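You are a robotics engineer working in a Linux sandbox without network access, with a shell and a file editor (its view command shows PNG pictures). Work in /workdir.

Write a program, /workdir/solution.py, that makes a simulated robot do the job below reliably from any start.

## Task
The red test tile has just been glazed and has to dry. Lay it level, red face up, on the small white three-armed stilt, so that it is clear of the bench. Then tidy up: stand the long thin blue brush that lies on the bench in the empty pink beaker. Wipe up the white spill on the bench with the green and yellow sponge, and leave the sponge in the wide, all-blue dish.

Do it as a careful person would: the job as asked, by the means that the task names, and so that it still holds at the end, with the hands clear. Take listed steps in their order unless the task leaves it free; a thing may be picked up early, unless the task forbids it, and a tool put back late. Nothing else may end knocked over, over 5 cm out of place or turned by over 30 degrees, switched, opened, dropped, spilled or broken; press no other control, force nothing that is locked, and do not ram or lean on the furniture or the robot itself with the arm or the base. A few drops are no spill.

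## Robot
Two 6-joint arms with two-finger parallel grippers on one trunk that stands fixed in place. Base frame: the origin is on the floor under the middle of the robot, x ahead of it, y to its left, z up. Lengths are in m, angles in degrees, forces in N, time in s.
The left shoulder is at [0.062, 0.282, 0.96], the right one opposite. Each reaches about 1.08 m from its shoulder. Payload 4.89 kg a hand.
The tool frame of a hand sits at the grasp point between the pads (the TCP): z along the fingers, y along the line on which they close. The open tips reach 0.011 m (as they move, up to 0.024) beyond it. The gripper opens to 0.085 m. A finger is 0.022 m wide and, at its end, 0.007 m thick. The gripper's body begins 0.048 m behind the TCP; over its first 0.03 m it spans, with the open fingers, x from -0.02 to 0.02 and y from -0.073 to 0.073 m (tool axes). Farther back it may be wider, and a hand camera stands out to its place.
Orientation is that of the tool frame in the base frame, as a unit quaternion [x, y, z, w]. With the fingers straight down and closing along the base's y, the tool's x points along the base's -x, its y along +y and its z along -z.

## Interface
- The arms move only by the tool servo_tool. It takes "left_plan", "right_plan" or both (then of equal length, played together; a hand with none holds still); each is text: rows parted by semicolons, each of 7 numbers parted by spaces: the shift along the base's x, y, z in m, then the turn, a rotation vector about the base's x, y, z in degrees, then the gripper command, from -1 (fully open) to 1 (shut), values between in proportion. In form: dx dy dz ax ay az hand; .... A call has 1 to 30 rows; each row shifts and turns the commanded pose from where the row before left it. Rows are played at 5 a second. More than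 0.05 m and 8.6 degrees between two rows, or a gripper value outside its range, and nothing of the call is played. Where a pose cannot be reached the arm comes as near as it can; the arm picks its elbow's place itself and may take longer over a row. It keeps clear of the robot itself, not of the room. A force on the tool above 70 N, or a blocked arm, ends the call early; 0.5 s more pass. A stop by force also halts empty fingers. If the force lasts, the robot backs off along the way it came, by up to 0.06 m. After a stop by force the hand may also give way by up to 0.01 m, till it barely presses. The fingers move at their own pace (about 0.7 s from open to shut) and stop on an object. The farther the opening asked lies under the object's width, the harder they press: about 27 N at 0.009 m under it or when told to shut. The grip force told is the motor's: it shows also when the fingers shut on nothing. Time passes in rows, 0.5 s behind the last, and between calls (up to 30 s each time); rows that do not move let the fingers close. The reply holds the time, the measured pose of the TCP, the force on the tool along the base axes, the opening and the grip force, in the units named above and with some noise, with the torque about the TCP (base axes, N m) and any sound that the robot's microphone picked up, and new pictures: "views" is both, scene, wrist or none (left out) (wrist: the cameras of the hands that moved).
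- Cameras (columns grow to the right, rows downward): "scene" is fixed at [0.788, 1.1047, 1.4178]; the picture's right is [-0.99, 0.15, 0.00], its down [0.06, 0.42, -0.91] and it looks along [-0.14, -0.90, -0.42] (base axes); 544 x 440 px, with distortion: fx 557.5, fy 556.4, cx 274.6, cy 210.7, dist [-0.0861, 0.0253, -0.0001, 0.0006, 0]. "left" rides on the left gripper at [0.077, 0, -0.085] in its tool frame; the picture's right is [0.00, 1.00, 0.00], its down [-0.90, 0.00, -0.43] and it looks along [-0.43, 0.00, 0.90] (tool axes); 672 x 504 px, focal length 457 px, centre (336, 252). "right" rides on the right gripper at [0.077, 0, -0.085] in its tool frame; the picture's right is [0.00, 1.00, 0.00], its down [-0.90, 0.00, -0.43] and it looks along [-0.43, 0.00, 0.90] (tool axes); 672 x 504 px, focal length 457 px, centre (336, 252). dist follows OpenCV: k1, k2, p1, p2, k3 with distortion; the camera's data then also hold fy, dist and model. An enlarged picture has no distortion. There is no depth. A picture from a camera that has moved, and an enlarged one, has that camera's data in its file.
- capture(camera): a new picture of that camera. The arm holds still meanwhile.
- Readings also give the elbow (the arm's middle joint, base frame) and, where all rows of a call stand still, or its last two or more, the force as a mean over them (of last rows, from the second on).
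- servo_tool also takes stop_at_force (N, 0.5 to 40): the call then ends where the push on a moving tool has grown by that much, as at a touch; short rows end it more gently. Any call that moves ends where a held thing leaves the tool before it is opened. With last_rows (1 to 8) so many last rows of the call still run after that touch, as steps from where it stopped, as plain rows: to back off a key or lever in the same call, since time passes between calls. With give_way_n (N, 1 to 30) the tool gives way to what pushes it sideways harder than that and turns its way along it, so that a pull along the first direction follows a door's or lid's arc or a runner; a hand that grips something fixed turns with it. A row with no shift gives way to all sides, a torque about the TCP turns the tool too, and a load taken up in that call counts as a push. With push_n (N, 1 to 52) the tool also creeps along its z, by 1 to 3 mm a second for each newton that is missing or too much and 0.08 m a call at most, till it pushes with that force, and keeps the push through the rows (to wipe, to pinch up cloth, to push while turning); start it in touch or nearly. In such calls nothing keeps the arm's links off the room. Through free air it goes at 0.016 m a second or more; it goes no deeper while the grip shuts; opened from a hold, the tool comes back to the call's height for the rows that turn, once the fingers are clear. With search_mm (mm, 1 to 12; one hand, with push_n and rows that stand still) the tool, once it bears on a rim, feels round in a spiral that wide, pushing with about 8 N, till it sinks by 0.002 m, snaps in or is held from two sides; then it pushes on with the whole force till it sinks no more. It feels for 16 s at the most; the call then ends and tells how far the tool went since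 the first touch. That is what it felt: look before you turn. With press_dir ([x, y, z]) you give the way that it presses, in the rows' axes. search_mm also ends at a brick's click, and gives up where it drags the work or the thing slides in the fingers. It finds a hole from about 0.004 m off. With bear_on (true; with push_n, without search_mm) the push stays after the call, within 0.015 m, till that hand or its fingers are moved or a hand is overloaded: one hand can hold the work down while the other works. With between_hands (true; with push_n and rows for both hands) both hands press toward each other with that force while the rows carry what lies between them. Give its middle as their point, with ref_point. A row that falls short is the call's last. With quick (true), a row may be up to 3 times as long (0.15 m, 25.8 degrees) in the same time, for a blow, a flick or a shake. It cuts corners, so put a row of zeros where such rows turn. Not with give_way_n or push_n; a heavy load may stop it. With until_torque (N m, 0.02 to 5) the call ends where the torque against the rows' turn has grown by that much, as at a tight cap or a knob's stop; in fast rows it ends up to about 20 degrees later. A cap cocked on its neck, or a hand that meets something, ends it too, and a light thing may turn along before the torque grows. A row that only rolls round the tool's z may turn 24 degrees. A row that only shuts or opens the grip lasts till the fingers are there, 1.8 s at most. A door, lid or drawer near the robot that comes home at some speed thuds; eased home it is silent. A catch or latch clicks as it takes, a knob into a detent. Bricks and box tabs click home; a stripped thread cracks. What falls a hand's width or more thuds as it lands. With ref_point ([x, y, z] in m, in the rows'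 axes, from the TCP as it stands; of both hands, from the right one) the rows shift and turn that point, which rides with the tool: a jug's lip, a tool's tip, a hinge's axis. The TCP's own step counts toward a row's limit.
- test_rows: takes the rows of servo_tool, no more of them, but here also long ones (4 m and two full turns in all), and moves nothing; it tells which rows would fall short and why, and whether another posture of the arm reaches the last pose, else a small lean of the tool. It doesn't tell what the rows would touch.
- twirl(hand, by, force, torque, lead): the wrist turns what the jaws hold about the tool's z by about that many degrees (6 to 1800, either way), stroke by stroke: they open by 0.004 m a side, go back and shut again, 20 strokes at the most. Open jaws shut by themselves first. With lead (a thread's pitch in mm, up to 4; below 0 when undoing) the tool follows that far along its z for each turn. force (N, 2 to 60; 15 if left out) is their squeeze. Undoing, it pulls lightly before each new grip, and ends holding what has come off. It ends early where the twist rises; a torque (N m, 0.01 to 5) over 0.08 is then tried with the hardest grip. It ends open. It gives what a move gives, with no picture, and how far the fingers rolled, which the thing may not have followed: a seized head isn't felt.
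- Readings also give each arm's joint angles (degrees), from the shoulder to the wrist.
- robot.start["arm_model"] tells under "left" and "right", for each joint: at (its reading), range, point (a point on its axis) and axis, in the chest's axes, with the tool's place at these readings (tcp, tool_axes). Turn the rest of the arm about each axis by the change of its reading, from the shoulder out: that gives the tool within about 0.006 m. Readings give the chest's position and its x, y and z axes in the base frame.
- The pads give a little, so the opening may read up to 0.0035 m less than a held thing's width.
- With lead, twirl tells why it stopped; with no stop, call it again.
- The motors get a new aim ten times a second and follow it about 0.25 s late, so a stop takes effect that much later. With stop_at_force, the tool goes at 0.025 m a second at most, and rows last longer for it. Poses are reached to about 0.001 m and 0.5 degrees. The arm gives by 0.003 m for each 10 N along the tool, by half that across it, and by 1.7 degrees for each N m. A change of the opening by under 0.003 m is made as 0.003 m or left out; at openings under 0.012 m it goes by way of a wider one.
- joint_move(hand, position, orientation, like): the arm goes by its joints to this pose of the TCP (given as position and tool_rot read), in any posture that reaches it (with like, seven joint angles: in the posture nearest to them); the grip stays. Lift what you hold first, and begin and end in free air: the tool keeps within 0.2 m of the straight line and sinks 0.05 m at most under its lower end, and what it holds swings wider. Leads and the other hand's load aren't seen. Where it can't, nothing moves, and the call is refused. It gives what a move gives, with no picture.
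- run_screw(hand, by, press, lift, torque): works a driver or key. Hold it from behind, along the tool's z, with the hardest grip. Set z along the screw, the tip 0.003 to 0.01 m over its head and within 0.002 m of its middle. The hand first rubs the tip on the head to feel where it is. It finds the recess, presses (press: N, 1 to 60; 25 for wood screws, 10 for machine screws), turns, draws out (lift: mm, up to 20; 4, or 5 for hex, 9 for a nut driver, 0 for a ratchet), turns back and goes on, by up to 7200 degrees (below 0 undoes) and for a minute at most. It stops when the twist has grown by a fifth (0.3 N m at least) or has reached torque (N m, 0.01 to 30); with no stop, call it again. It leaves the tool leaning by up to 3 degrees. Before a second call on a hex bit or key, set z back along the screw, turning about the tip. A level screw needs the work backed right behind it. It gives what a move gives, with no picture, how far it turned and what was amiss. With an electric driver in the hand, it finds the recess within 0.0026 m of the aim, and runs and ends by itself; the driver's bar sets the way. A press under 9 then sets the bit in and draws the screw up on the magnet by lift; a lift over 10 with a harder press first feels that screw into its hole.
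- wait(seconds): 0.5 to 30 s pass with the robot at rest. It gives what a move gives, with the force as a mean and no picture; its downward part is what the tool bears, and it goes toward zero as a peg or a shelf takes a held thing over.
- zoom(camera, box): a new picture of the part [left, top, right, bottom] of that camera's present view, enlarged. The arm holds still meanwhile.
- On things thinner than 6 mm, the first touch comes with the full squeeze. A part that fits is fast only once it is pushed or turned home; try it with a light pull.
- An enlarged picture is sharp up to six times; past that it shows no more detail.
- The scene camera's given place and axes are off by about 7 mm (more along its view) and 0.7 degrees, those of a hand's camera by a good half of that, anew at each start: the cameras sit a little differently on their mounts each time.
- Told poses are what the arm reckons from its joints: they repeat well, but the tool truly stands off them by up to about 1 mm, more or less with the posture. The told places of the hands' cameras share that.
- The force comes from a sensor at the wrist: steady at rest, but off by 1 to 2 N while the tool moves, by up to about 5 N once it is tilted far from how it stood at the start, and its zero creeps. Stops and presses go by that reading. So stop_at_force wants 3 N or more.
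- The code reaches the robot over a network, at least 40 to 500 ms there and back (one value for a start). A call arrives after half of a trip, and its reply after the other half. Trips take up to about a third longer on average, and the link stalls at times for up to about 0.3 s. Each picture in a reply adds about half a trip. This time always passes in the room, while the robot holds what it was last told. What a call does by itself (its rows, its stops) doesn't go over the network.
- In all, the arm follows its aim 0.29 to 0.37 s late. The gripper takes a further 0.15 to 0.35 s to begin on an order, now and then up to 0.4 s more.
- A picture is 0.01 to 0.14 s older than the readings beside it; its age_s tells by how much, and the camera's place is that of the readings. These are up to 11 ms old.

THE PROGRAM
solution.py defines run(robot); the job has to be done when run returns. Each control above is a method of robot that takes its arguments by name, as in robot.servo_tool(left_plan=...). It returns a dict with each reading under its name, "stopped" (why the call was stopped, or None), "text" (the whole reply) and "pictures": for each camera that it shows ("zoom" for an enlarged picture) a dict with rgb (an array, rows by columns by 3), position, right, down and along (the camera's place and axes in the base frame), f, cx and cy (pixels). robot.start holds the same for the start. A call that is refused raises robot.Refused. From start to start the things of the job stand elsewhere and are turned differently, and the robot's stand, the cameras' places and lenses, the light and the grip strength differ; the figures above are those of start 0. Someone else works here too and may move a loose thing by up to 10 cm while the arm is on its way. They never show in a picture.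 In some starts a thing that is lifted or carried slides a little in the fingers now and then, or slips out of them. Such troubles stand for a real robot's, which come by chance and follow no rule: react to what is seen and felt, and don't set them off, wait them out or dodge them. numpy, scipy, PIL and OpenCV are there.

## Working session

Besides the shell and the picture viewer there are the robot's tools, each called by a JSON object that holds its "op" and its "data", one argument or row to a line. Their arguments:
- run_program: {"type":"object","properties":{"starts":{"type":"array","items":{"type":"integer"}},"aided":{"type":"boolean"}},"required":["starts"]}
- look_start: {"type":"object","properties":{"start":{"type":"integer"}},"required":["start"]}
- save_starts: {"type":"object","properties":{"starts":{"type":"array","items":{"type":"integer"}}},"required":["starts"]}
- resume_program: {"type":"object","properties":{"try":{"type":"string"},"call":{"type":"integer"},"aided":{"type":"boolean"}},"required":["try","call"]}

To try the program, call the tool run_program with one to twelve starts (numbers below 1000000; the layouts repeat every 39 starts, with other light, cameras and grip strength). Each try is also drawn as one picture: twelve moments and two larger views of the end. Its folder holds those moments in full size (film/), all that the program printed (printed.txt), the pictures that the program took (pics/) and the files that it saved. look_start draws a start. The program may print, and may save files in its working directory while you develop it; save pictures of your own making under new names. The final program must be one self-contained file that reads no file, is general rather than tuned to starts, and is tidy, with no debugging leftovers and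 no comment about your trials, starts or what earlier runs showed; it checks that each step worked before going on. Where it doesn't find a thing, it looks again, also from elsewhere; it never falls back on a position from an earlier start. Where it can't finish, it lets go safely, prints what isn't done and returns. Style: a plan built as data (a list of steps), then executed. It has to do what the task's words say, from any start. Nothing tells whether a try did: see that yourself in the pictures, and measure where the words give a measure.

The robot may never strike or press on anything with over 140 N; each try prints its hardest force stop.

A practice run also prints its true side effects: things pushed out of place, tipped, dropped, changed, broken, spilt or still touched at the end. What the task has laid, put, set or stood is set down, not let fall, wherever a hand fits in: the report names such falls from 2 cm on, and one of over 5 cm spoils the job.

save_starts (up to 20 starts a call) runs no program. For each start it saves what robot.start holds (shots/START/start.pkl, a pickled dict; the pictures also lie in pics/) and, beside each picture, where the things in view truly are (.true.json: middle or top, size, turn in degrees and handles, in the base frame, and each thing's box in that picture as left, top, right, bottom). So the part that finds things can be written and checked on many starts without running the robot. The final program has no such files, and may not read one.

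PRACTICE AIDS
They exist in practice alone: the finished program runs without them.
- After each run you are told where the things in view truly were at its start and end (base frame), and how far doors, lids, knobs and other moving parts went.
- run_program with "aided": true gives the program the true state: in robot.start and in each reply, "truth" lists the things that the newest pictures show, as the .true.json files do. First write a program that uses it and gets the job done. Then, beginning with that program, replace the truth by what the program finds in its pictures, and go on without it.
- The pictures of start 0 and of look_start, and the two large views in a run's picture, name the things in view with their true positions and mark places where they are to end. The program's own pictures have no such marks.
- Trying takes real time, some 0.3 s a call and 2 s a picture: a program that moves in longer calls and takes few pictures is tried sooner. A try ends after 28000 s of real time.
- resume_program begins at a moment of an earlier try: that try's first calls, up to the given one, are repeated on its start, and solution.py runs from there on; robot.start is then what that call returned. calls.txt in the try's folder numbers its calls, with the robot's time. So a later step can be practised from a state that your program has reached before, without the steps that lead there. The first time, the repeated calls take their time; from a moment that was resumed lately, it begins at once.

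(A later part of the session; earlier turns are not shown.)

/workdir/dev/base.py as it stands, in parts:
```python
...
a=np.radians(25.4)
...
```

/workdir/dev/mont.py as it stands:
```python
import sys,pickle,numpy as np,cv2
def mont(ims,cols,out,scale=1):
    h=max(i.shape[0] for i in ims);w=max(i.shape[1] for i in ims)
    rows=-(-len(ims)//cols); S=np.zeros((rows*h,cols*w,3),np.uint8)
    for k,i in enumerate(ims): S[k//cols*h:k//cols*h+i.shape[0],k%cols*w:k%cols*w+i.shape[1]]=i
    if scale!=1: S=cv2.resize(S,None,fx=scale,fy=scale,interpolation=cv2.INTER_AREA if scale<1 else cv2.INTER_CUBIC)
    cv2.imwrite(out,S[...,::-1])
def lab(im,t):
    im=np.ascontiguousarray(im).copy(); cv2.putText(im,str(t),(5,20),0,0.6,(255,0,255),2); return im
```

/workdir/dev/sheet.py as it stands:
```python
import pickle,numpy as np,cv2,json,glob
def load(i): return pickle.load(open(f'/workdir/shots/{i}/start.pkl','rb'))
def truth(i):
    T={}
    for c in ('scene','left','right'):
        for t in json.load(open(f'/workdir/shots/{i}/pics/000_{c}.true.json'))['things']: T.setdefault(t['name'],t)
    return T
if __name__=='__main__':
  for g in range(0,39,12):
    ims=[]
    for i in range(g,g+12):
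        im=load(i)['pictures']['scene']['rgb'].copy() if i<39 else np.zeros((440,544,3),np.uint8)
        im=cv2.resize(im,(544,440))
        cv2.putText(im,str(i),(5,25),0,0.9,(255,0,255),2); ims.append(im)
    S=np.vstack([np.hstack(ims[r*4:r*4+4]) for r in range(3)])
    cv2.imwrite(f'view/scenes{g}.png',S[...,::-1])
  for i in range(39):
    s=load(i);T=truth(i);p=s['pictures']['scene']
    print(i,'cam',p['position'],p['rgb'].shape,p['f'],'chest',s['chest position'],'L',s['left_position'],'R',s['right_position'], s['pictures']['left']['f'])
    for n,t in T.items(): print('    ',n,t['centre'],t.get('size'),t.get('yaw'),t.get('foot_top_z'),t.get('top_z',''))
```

{"op": "run_program", "data": {
  "starts": [0,2,4,7,11,12,19,25,27,28,37,38]
}}

```text
start 0: the program ran to its end; ended at 10 s after 8 calls; force stops 0; side effects: clay sponge was laid on the spill, not wiped over it; picture: runs/006_start0/film.png
truly, at the start (base frame, m): glaze test tile middle [0.669, 0.079, 0.884], turned -122.0 degrees; kiln stilt middle [0.834, 0.019, 0.884], turned 128.0 degrees; underglaze brush middle [0.853, 0.349, 0.884], turned -7.0 degrees; bisque beaker middle [0.732, 0.555, 0.932], turned -137.0 degrees; sponge middle [0.947, 0.136, 0.897]; stoneware dish middle [0.89, -0.378, 0.895], turned -172.0 degrees; powdered enamel plaque middle [0.714, 0.28, 0.882], turned -80.0 degrees
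truly, at the end (base frame, m): glaze test tile middle [0.669, 0.079, 0.884], turned -122.0 degrees; kiln stilt middle [0.834, 0.019, 0.884], turned 128.0 degrees; underglaze brush middle [0.853, 0.349, 0.884], turned -7.0 degrees; bisque beaker middle [0.732, 0.555, 0.932], turned -137.0 degrees; sponge middle [0.947, 0.136, 0.897]; stoneware dish middle [0.89, -0.378, 0.895], turned -172.0 degrees; clay slug middle [0.68, -0.45, 0.902], turned -90.0 degrees; underglaze pan middle [0.744, -0.28, 0.89], turned -90.0 degrees; powdered enamel plaque middle [0.714, 0.28, 0.882], turned -80.0 degrees

start 2: the program ran to its end; ended at 10 s after 8 calls; force stops 0; side effects: clay sponge was laid on the spill, not wiped over it; picture: runs/006_start2/film.png
truly, at the start (base frame, m): glaze test tile middle [0.887, 0.057, 0.884], turned -149.0 degrees; kiln stilt middle [0.897, -0.064, 0.884], turned 64.0 degrees; underglaze brush middle [0.865, 0.2, 0.884], turned -141.0 degrees; bisque beaker middle [0.683, 0.444, 0.932], turned 134.0 degrees; sponge middle [0.717, -0.026, 0.896]; stoneware dish middle [0.863, -0.42, 0.896], turned -90.0 degrees
truly, at the end (base frame, m): glaze test tile middle [0.887, 0.057, 0.884], turned -149.0 degrees; kiln stilt middle [0.897, -0.064, 0.884], turned 64.0 degrees; underglaze brush middle [0.865, 0.2, 0.884], turned -141.0 degrees; bisque beaker middle [0.683, 0.444, 0.932], turned 134.0 degrees; sponge middle [0.717, -0.026, 0.896]; stoneware dish middle [0.863, -0.42, 0.896], turned -90.0 degrees; clay slug middle [0.63, -0.55, 0.902], turned -90.0 degrees; powdered enamel plaque middle [0.704, 0.18, 0.882], turned -80.0 degrees; underglaze pan middle [0.734, -0.38, 0.89], turned -90.0 degrees

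start 4: the program ran to its end; ended at 9 s after 8 calls; force stops 0; side effects: clay sponge was laid on the spill, not wiped over it; picture: runs/006_start4/film.png
truly, at the start (base frame, m): glaze test tile middle [0.749, -0.075, 0.884], turned 127.0 degrees; kiln stilt middle [0.681, 0.021, 0.884], turned -26.0 degrees; underglaze brush middle [0.887, 0.161, 0.884], turned -162.0 degrees; bisque beaker middle [0.919, 0.459, 0.932], turned -156.0 degrees; sponge middle [0.903, -0.106, 0.896]; stoneware dish middle [0.918, -0.302, 0.895], turned 94.0 degrees; powdered enamel plaque middle [0.749, 0.18, 0.882], turned -80.0 degrees
truly, at the end (base frame, m): glaze test tile middle [0.749, -0.075, 0.884], turned 127.0 degrees; kiln stilt middle [0.681, 0.021, 0.884], turned -26.0 degrees; underglaze brush middle [0.887, 0.161, 0.884], turned -162.0 degrees; bisque beaker middle [0.919, 0.459, 0.932], turned -156.0 degrees; sponge middle [0.903, -0.106, 0.896]; stoneware dish middle [0.918, -0.302, 0.895], turned 94.0 degrees; clay slug middle [0.68, -0.55, 0.902], turned -90.0 degrees; powdered enamel plaque middle [0.749, 0.18, 0.882], turned -80.0 degrees; underglaze pan middle [0.779, -0.38, 0.89], turned -90.0 degrees

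start 7: the program ran to its end; ended at 9 s after 8 calls; force stops 0; side effects: clay sponge was laid on the spill, not wiped over it; picture: runs/006_start7/film.png
truly, at the start (base frame, m): glaze test tile middle [0.825, -0.012, 0.884], turned -108.0 degrees; kiln stilt middle [0.623, 0.041, 0.884], turned 67.0 degrees; underglaze brush middle [0.86, 0.189, 0.884], turned -120.0 degrees; bisque beaker middle [0.918, 0.481, 0.932], turned -67.0 degrees; sponge middle [1.025, 0.009, 0.896]; stoneware dish middle [0.849, -0.458, 0.895], turned 11.0 degrees; underglaze pan middle [0.779, -0.33, 0.89], turned -90.0 degrees
truly, at the end (base frame, m): glaze test tile middle [0.825, -0.012, 0.884], turned -108.0 degrees; kiln stilt middle [0.623, 0.041, 0.884], turned 67.0 degrees; underglaze brush middle [0.86, 0.189, 0.884], turned -120.0 degrees; bisque beaker middle [0.918, 0.481, 0.932], turned -67.0 degrees; sponge middle [1.025, 0.009, 0.896]; stoneware dish middle [0.849, -0.458, 0.895], turned 11.0 degrees; clay slug middle [0.68, -0.5, 0.902], turned -90.0 degrees; underglaze pan middle [0.779, -0.33, 0.89], turned -90.0 degrees

start 11: the program ran to its end; ended at 9 s after 8 calls; force stops 0; side effects: clay sponge was laid on the spill, not wiped over it; picture: runs/006_start11/film.png
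truly, at the start (base frame, m): glaze test tile middle [0.749, 0.097, 0.884], turned -97.0 degrees; kiln stilt middle [0.918, 0.079, 0.884], turned -80.0 degrees; underglaze brush middle [0.832, 0.192, 0.884], turned 94.0 degrees; bisque beaker middle [0.672, 0.514, 0.932], turned -61.0 degrees; sponge middle [0.728, -0.014, 0.896]; stoneware dish middle [0.994, -0.282, 0.895], turned 166.0 degrees; powdered enamel plaque middle [0.7, 0.23, 0.882], turned -80.0 degrees
truly, at the end (base frame, m): glaze test tile middle [0.749, 0.097, 0.884], turned -97.0 degrees; kiln stilt middle [0.918, 0.079, 0.884], turned -80.0 degrees; underglaze brush middle [0.832, 0.192, 0.884], turned 94.0 degrees; bisque beaker middle [0.672, 0.514, 0.932], turned -61.0 degrees; sponge middle [0.728, -0.014, 0.896]; stoneware dish middle [0.994, -0.282, 0.895], turned 166.0 degrees; clay slug middle [0.68, -0.5, 0.902], turned -90.0 degrees; underglaze pan middle [0.73, -0.33, 0.89], turned -90.0 degrees; powdered enamel plaque middle [0.7, 0.23, 0.882], turned -80.0 degrees

start 12: the program ran to its end; ended at 12 s after 8 calls; force stops 0; side effects: clay sponge was laid on the spill, not wiped over it; picture: runs/006_start12/film.png
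truly, at the start (base frame, m): glaze test tile middle [0.785, -0.08, 0.884], turned -7.0 degrees; kiln stilt middle [0.701, -0.01, 0.884], turned 169.0 degrees; underglaze brush middle [0.97, 0.139, 0.884], turned -92.0 degrees; bisque beaker middle [0.809, 0.404, 0.932], turned 95.0 degrees; sponge middle [0.86, 0.078, 0.896]; stoneware dish middle [0.878, -0.417, 0.895], turned -71.0 degrees
truly, at the end (base frame, m): glaze test tile middle [0.785, -0.08, 0.884], turned -7.0 degrees; kiln stilt middle [0.701, -0.01, 0.884], turned 169.0 degrees; underglaze brush middle [0.97, 0.139, 0.884], turned -92.0 degrees; bisque beaker middle [0.809, 0.404, 0.932], turned 95.0 degrees; sponge middle [0.86, 0.078, 0.896]; stoneware dish middle [0.878, -0.417, 0.895], turned -71.0 degrees; powdered enamel plaque middle [0.699, 0.18, 0.882], turned -80.0 degrees; underglaze pan middle [0.729, -0.38, 0.89], turned -90.0 degrees; clay slug middle [0.68, -0.55, 0.902], turned -90.0 degrees

start 19: the program ran to its end; ended at 9 s after 8 calls; force stops 0; side effects: clay sponge was laid on the spill, not wiped over it; picture: runs/006_start19/film.png
truly, at the start (base frame, m): glaze test tile middle [0.844, -0.068, 0.884], turned -43.0 degrees; kiln stilt middle [0.625, 0.063, 0.884], turned -120.0 degrees; underglaze brush middle [0.921, 0.219, 0.884], turned -162.0 degrees; bisque beaker middle [0.694, 0.349, 0.932], turned 19.0 degrees; sponge middle [1.038, -0.044, 0.896]; stoneware dish middle [0.98, -0.326, 0.895], turned -176.0 degrees; powdered enamel plaque middle [0.705, 0.18, 0.882], turned -80.0 degrees
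truly, at the end (base frame, m): glaze test tile middle [0.844, -0.068, 0.884], turned -43.0 degrees; kiln stilt middle [0.625, 0.063, 0.884], turned -120.0 degrees; underglaze brush middle [0.921, 0.219, 0.884], turned -162.0 degrees; bisque beaker middle [0.694, 0.349, 0.932], turned 19.0 degrees; sponge middle [1.038, -0.044, 0.896]; stoneware dish middle [0.98, -0.326, 0.895], turned -176.0 degrees; clay slug middle [0.63, -0.55, 0.902], turned -90.0 degrees; powdered enamel plaque middle [0.705, 0.18, 0.882], turned -80.0 degrees; underglaze pan middle [0.735, -0.38, 0.89], turned -90.0 degrees

start 25: the program ran to its end; ended at 9 s after 8 calls; force stops 0; side effects: clay sponge was laid on the spill, not wiped over it; picture: runs/006_start25/film.png
truly, at the start (base frame, m): glaze test tile middle [0.733, 0.036, 0.884], turned -10.0 degrees; kiln stilt middle [0.647, 0.337, 0.884], turned -65.0 degrees; underglaze brush middle [0.877, 0.188, 0.884], turned -86.0 degrees; bisque beaker middle [0.83, 0.454, 0.932], turned 172.0 degrees; sponge middle [1.007, 0.011, 0.896]; stoneware dish middle [0.895, -0.383, 0.895], turned -79.0 degrees
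truly, at the end (base frame, m): glaze test tile middle [0.733, 0.036, 0.884], turned -10.0 degrees; kiln stilt middle [0.647, 0.337, 0.884], turned -65.0 degrees; underglaze brush middle [0.877, 0.188, 0.884], turned -86.0 degrees; bisque beaker middle [0.83, 0.454, 0.932], turned 172.0 degrees; sponge middle [1.007, 0.011, 0.896]; stoneware dish middle [0.895, -0.383, 0.895], turned -79.0 degrees; clay slug middle [0.68, -0.5, 0.902], turned -90.0 degrees; underglaze pan middle [0.744, -0.33, 0.89], turned -90.0 degrees; powdered enamel plaque middle [0.714, 0.23, 0.882], turned -80.0 degrees

start 27: the program ran to its end; ended at 7 s after 8 calls; force stops 0; side effects: clay sponge was laid on the spill, not wiped over it; picture: runs/006_start27/film.png
truly, at the start (base frame, m): glaze test tile middle [0.659, 0.106, 0.884], turned 66.0 degrees; kiln stilt middle [0.806, 0.301, 0.884], turned -178.0 degrees; underglaze brush middle [0.916, 0.269, 0.884], turned 75.0 degrees; bisque beaker middle [0.727, 0.402, 0.932], turned 58.0 degrees; sponge middle [1.027, 0.073, 0.896]; stoneware dish middle [0.834, -0.326, 0.895], turned -89.0 degrees; powdered enamel plaque middle [0.689, 0.28, 0.882], turned -80.0 degrees; underglaze pan middle [0.719, -0.28, 0.89], turned -90.0 degrees
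truly, at the end (base frame, m): glaze test tile middle [0.659, 0.106, 0.884], turned 66.0 degrees; kiln stilt middle [0.806, 0.301, 0.884], turned -178.0 degrees; underglaze brush middle [0.916, 0.269, 0.884], turned 75.0 degrees; bisque beaker middle [0.727, 0.402, 0.932], turned 58.0 degrees; sponge middle [1.027, 0.073, 0.896]; stoneware dish middle [0.834, -0.326, 0.895], turned -89.0 degrees; clay slug middle [0.63, -0.45, 0.902], turned -90.0 degrees; underglaze pan middle [0.719, -0.28, 0.89], turned -90.0 degrees; clay scrap middle [0.7, -0.55, 0.907], turned -90.0 degrees; powdered enamel plaque middle [0.689, 0.28, 0.882], turned -80.0 degrees

start 28: the program ran to its end; ended at 11 s after 8 calls; force stops 0; side effects: clay sponge was laid on the spill, not wiped over it; picture: runs/006_start28/film.png
truly, at the start (base frame, m): glaze test tile middle [0.415, -0.012, 0.884], turned -159.0 degrees; kiln stilt middle [0.344, 0.071, 0.884], turned 77.0 degrees; underglaze brush middle [0.548, 0.124, 0.884], turned 69.0 degrees; bisque beaker middle [0.452, 0.448, 0.932], turned 86.0 degrees; sponge middle [0.852, -0.023, 0.896]; stoneware dish middle [0.62, -0.34, 0.895], turned 5.0 degrees; tile press lever middle [0.743, 0.058, 1.233], turned to -0.0 degrees (shut 0.0, open 70.0); clay extruder ram middle [0.76, -0.18, 1.156], slid to -0.0 (shut 0.0, open 0.075); powdered enamel plaque middle [0.45, 0.18, 0.882], turned -80.0 degrees; tile press ram middle [0.765, 0.1, 1.009], slid to -0.0 (shut 0.0, open 0.06); underglaze pan middle [0.48, -0.38, 0.89], turned -90.0 degrees
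truly, at the end (base frame, m): glaze test tile middle [0.415, -0.012, 0.884], turned -159.0 degrees; kiln stilt middle [0.344, 0.071, 0.884], turned 77.0 degrees; underglaze brush middle [0.548, 0.124, 0.884], turned 69.0 degrees; bisque beaker middle [0.452, 0.448, 0.932], turned 86.0 degrees; sponge middle [0.852, -0.023, 0.896]; stoneware dish middle [0.62, -0.34, 0.895], turned 5.0 degrees; tile press lever middle [0.743, 0.058, 1.233], turned to -0.0 degrees (shut 0.0, open 70.0); clay extruder lever middle [0.751, -0.222, 1.328], turned to -0.0 degrees (shut 0.0, open 70.0); clay extruder ram middle [0.76, -0.18, 1.156], slid to -0.0 (shut 0.0, open 0.075); underglaze pan middle [0.48, -0.38, 0.89], turned -90.0 degrees; tile press ram middle [0.765, 0.1, 1.009], slid to -0.0 (shut 0.0, open 0.06); powdered enamel plaque middle [0.45, 0.18, 0.882], turned -80.0 degrees; clay slug middle [0.38, -0.55, 0.902], turned -90.0 degrees; clay scrap middle [0.45, -0.65, 0.907], turned -90.0 degrees
truly, parts that move: tile press lever turns from 0 (shut) to 70 (open) degrees: -0 at the start, -0 to -0 on the way, -0 at the end; clay extruder ram slides from 0 (shut) to 75 (open) mm: -0 at the start, -0 to -0 on the way, -0 at the end; tile press ram slides from 0 (shut) to 60 (open) mm: -0 at the start, -0 to -0 on the way, -0 at the end; banding wheel top turns from 0 (shut) to 360 (open) degrees: -0 at the start, -0 to -0 on the way, -0 at the end; clay extruder lever turns from 0 (shut) to 70 (open) degrees: -0 at the start, -0 to -0 on the way, -0 at the end

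start 37: the program ran to its end; ended at 12 s after 8 calls; force stops 0; side effects: clay sponge was laid on the spill, not wiped over it; picture: runs/006_start37/film.png
truly, at the start (base frame, m): glaze test tile middle [0.765, 0.159, 0.884], turned -113.0 degrees; kiln stilt middle [0.696, 0.067, 0.884], turned 89.0 degrees; underglaze brush middle [0.856, 0.001, 0.884], turned -78.0 degrees; bisque beaker middle [0.669, 0.331, 0.932], turned 33.0 degrees; sponge middle [1.031, 0.015, 0.896]; stoneware dish middle [0.754, -0.456, 0.895], turned -81.0 degrees; underglaze pan middle [0.694, -0.33, 0.89], turned -90.0 degrees; powdered enamel plaque middle [0.664, 0.23, 0.882], turned -80.0 degrees; clay slug middle [0.63, -0.5, 0.902], turned -90.0 degrees
truly, at the end (base frame, m): glaze test tile middle [0.765, 0.159, 0.884], turned -113.0 degrees; kiln stilt middle [0.696, 0.067, 0.884], turned 89.0 degrees; underglaze brush middle [0.856, 0.001, 0.884], turned -78.0 degrees; bisque beaker middle [0.669, 0.331, 0.932], turned 33.0 degrees; sponge middle [1.031, 0.015, 0.896]; stoneware dish middle [0.754, -0.456, 0.895], turned -81.0 degrees; clay slug middle [0.63, -0.5, 0.902], turned -90.0 degrees; underglaze pan middle [0.694, -0.33, 0.89], turned -90.0 degrees; powdered enamel plaque middle [0.664, 0.23, 0.882], turned -80.0 degrees

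start 38: the program ran to its end; ended at 9 s after 8 calls; force stops 0; side effects: clay sponge was laid on the spill, not wiped over it; picture: runs/006_start38/film.png
truly, at the start (base frame, m): glaze test tile middle [0.588, 0.078, 0.884], turned 142.0 degrees; kiln stilt middle [0.749, 0.192, 0.884], turned -125.0 degrees; underglaze brush middle [0.867, 0.34, 0.884], turned -124.0 degrees; bisque beaker middle [0.736, 0.325, 0.932], turned -24.0 degrees; sponge middle [0.973, 0.008, 0.896]; stoneware dish middle [0.85, -0.455, 0.895], turned 180.0 degrees
truly, at the end (base frame, m): glaze test tile middle [0.588, 0.078, 0.884], turned 142.0 degrees; kiln stilt middle [0.749, 0.192, 0.884], turned -125.0 degrees; underglaze brush middle [0.867, 0.34, 0.884], turned -124.0 degrees; bisque beaker middle [0.736, 0.325, 0.932], turned -24.0 degrees; sponge middle [0.973, 0.008, 0.896]; stoneware dish middle [0.85, -0.455, 0.895], turned 180.0 degrees; clay slug middle [0.63, -0.5, 0.902], turned -90.0 degrees; underglaze pan middle [0.705, -0.33, 0.89], turned -90.0 degrees; powdered enamel plaque middle [0.675, 0.23, 0.882], turned -80.0 degrees
```

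```bash
cd /workdir/dev; python3 -c "
from mont import *
ims=[]
for s in (0,7,19,27):
    S=pickle.load(open(f'../runs/006_start{s}/shots.pkl','rb'))
    ims+=[lab(S[k][1]['rgb'][::-1,::-1],f'{s}.{k}') for k in (0,3,1,2)]
mont(ims,4,'../view/a.png',0.75)
"
```

```text
(no output)
```

View /workdir/view/a.png

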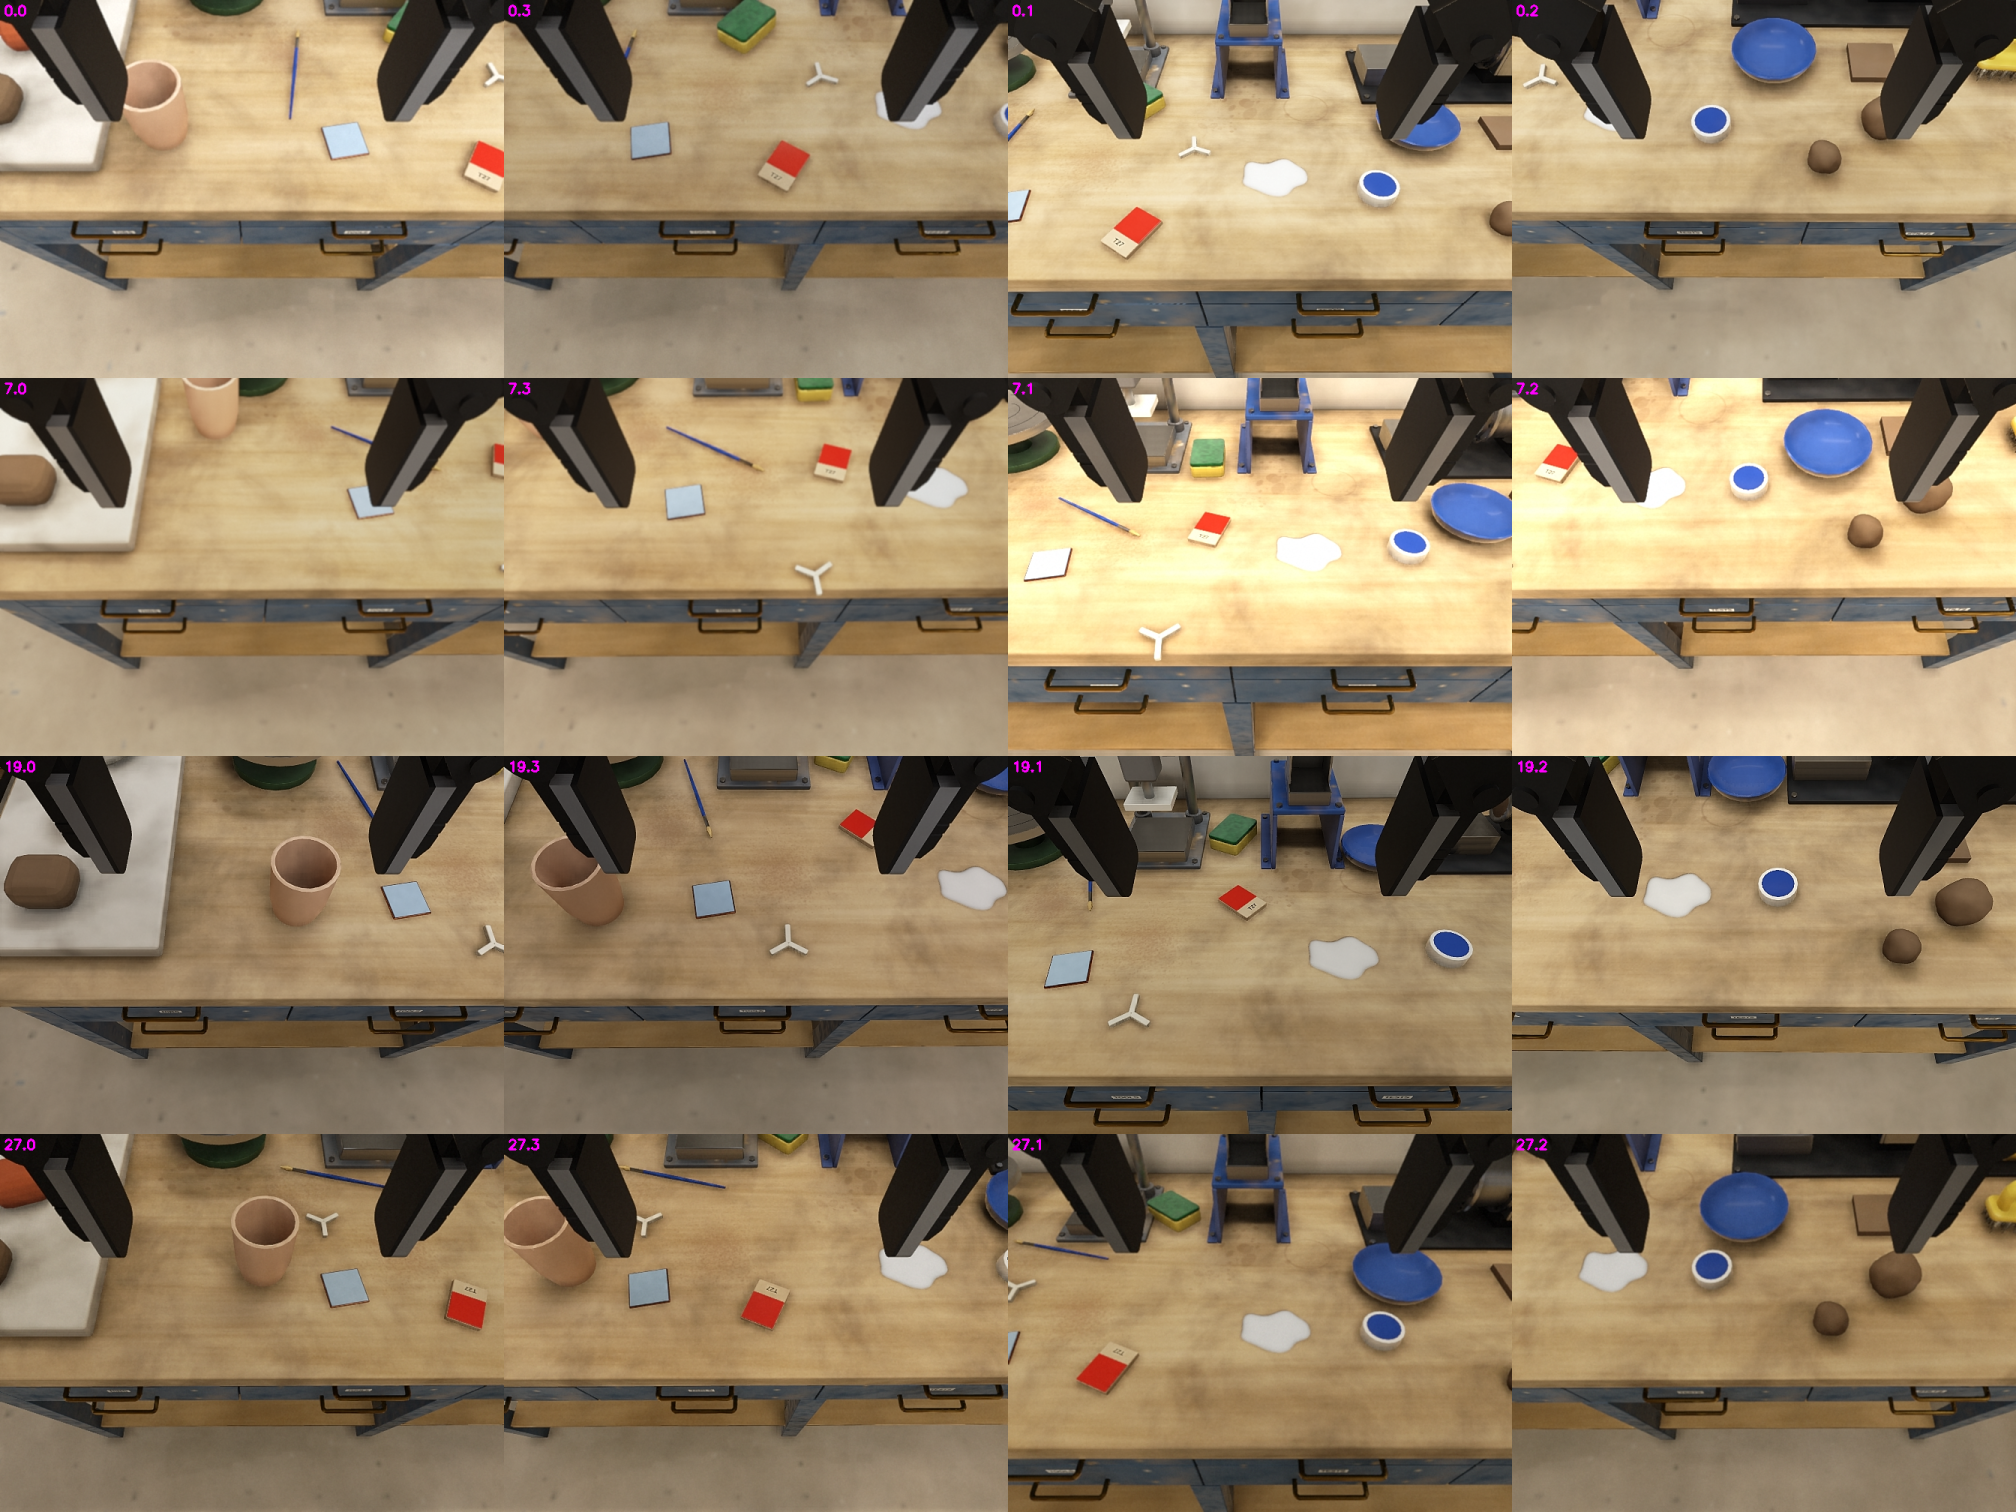

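```bash
cd /workdir/dev; cat > fing.py <<'E'
from mont import *
from sheet import load
import glob
def feats(ims):
    g=np.max([cv2.GaussianBlur(i.astype(np.float32),(0,0),.8).max(2) for i in ims],0)
    out=[]
    for side in (0,1):
        h=g[280:400,100:230] if side==0 else g[280:400,::-1][:,100:230]
        thr=(np.percentile(h,10)+np.percentile(h,70))/2
        m=cv2.morphologyEx((h<thr).astype(np.uint8),cv2.MORPH_OPEN,np.ones((5,5),np.uint8))
        n,l,st,_=cv2.connectedComponentsWithStats(m); k=1+np.argmax(st[1:,4]); m=l==k
        top=np.sort(np.where(m.any(0),m.argmax(0),999))[:20].mean()+280-.5
        inn=np.sort(np.where(m.any(1),129-m[:,::-1].argmax(1),0))[::-1][:8].mean()+100+.5
        out+=[inn if side==0 else 671-inn,top]
    return out
if __name__=='__main__':
  A=[]
  for i in range(39):
    s=load(i)
    for c in ('left','right'): A.append(feats([s['pictures'][c]['rgb']]))
  A=np.array(A); d=A[:,2]-A[:,0]; ok=(abs(A[:,1]-A[:,3])<6)&(abs(d-np.median(d))<30)
  print(ok.sum(),A[ok].mean(0),A[ok].std(0),d[ok].std(),(A[ok,1]-A[ok,3]).std())
  ims=[]
  for s in (0,7,19):
    S=pickle.load(open(f'../runs/006_start{s}/shots.pkl','rb'))
    for a,b in ((0,3),(1,2)):
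        print(s,np.round(feats([S[a][1]['rgb'],S[b][1]['rgb']]),1))
        ims.append(np.maximum(S[a][1]['rgb'],S[b][1]['rgb'])[290:,:230])
  mont(ims,3,'../view/a.png',2)
E
python3 fing.py
```

```text
68 [176.80882353 330.27279412 493.68014706 330.42794118] [ 9.17816579  9.49783425 11.63871705  9.37740707] 11.565489887441224 1.684971192498605
0 [168.5 341.5 501.5 341.8]
0 [203.  316.7 485.5 318.5]
7 [184.5 332.5 496.5 331. ]
7 [168.5 339.  485.5 338.8]
19 [179.5 345.5 495.8 346.5]
19 [181.5 317.  497.5 315.5]
```

View /workdir/view/a.png

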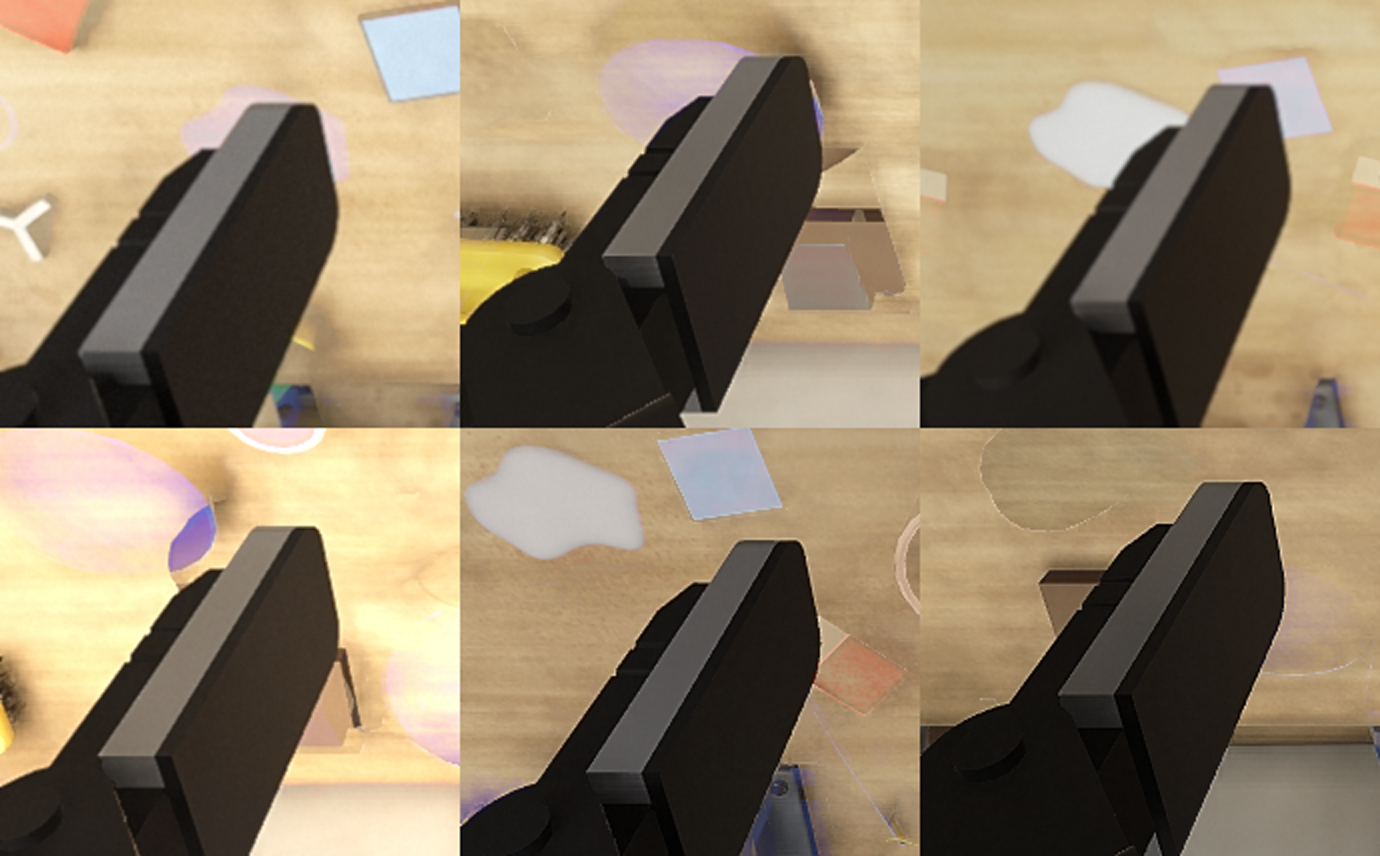

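```bash
cd /workdir/dev; cat > vis0.py <<'E'
from mont import *
from sheet import truth
def proj(p,X):
    d=np.asarray(X)-p['position']; z=d@p['along']; return p['cx']+p['f']*(d@p['right'])/z,p['cy']+p['f']*(d@p['down'])/z
def top(p,c,z,half=.06,res=.0005,yaw=0):
    g=np.arange(-half,half,res); a,b=np.meshgrid(g,g); t=np.radians(yaw)
    X=np.stack([c[0]+a*np.cos(t)-b*np.sin(t),c[1]+a*np.sin(t)+b*np.cos(t),np.full(a.shape,z)],-1); u,v=proj(p,X)
    return cv2.remap(p['rgb'],u.astype('f'),v.astype('f'),cv2.INTER_CUBIC)
ims=[]
for n,z,h,r in (('glaze test tile',.889,.06,.0005),('kiln stilt',.888,.06,.0005),('underglaze brush',.884,.12,.001),('bisque beaker',.984,.06,.0005),('sponge',.912,.06,.0005)):
  for s in (0,2,7,11,19,25,28,38):
    S=pickle.load(open(f'../runs/006_start{s}/shots.pkl','rb')); t=truth(s)[n]
    p=min((x[1] for x in S),key=lambda p:np.hypot(*(np.subtract(proj(p,t['centre']),(336,250))*[1.5,1])))
    ims.append(top(p,t['centre'],z,h,r,t.get('yaw',0))[::-1])
mont(ims,8,'../view/a.png')
E
python3 vis0.py
```

```text
(no output)
```

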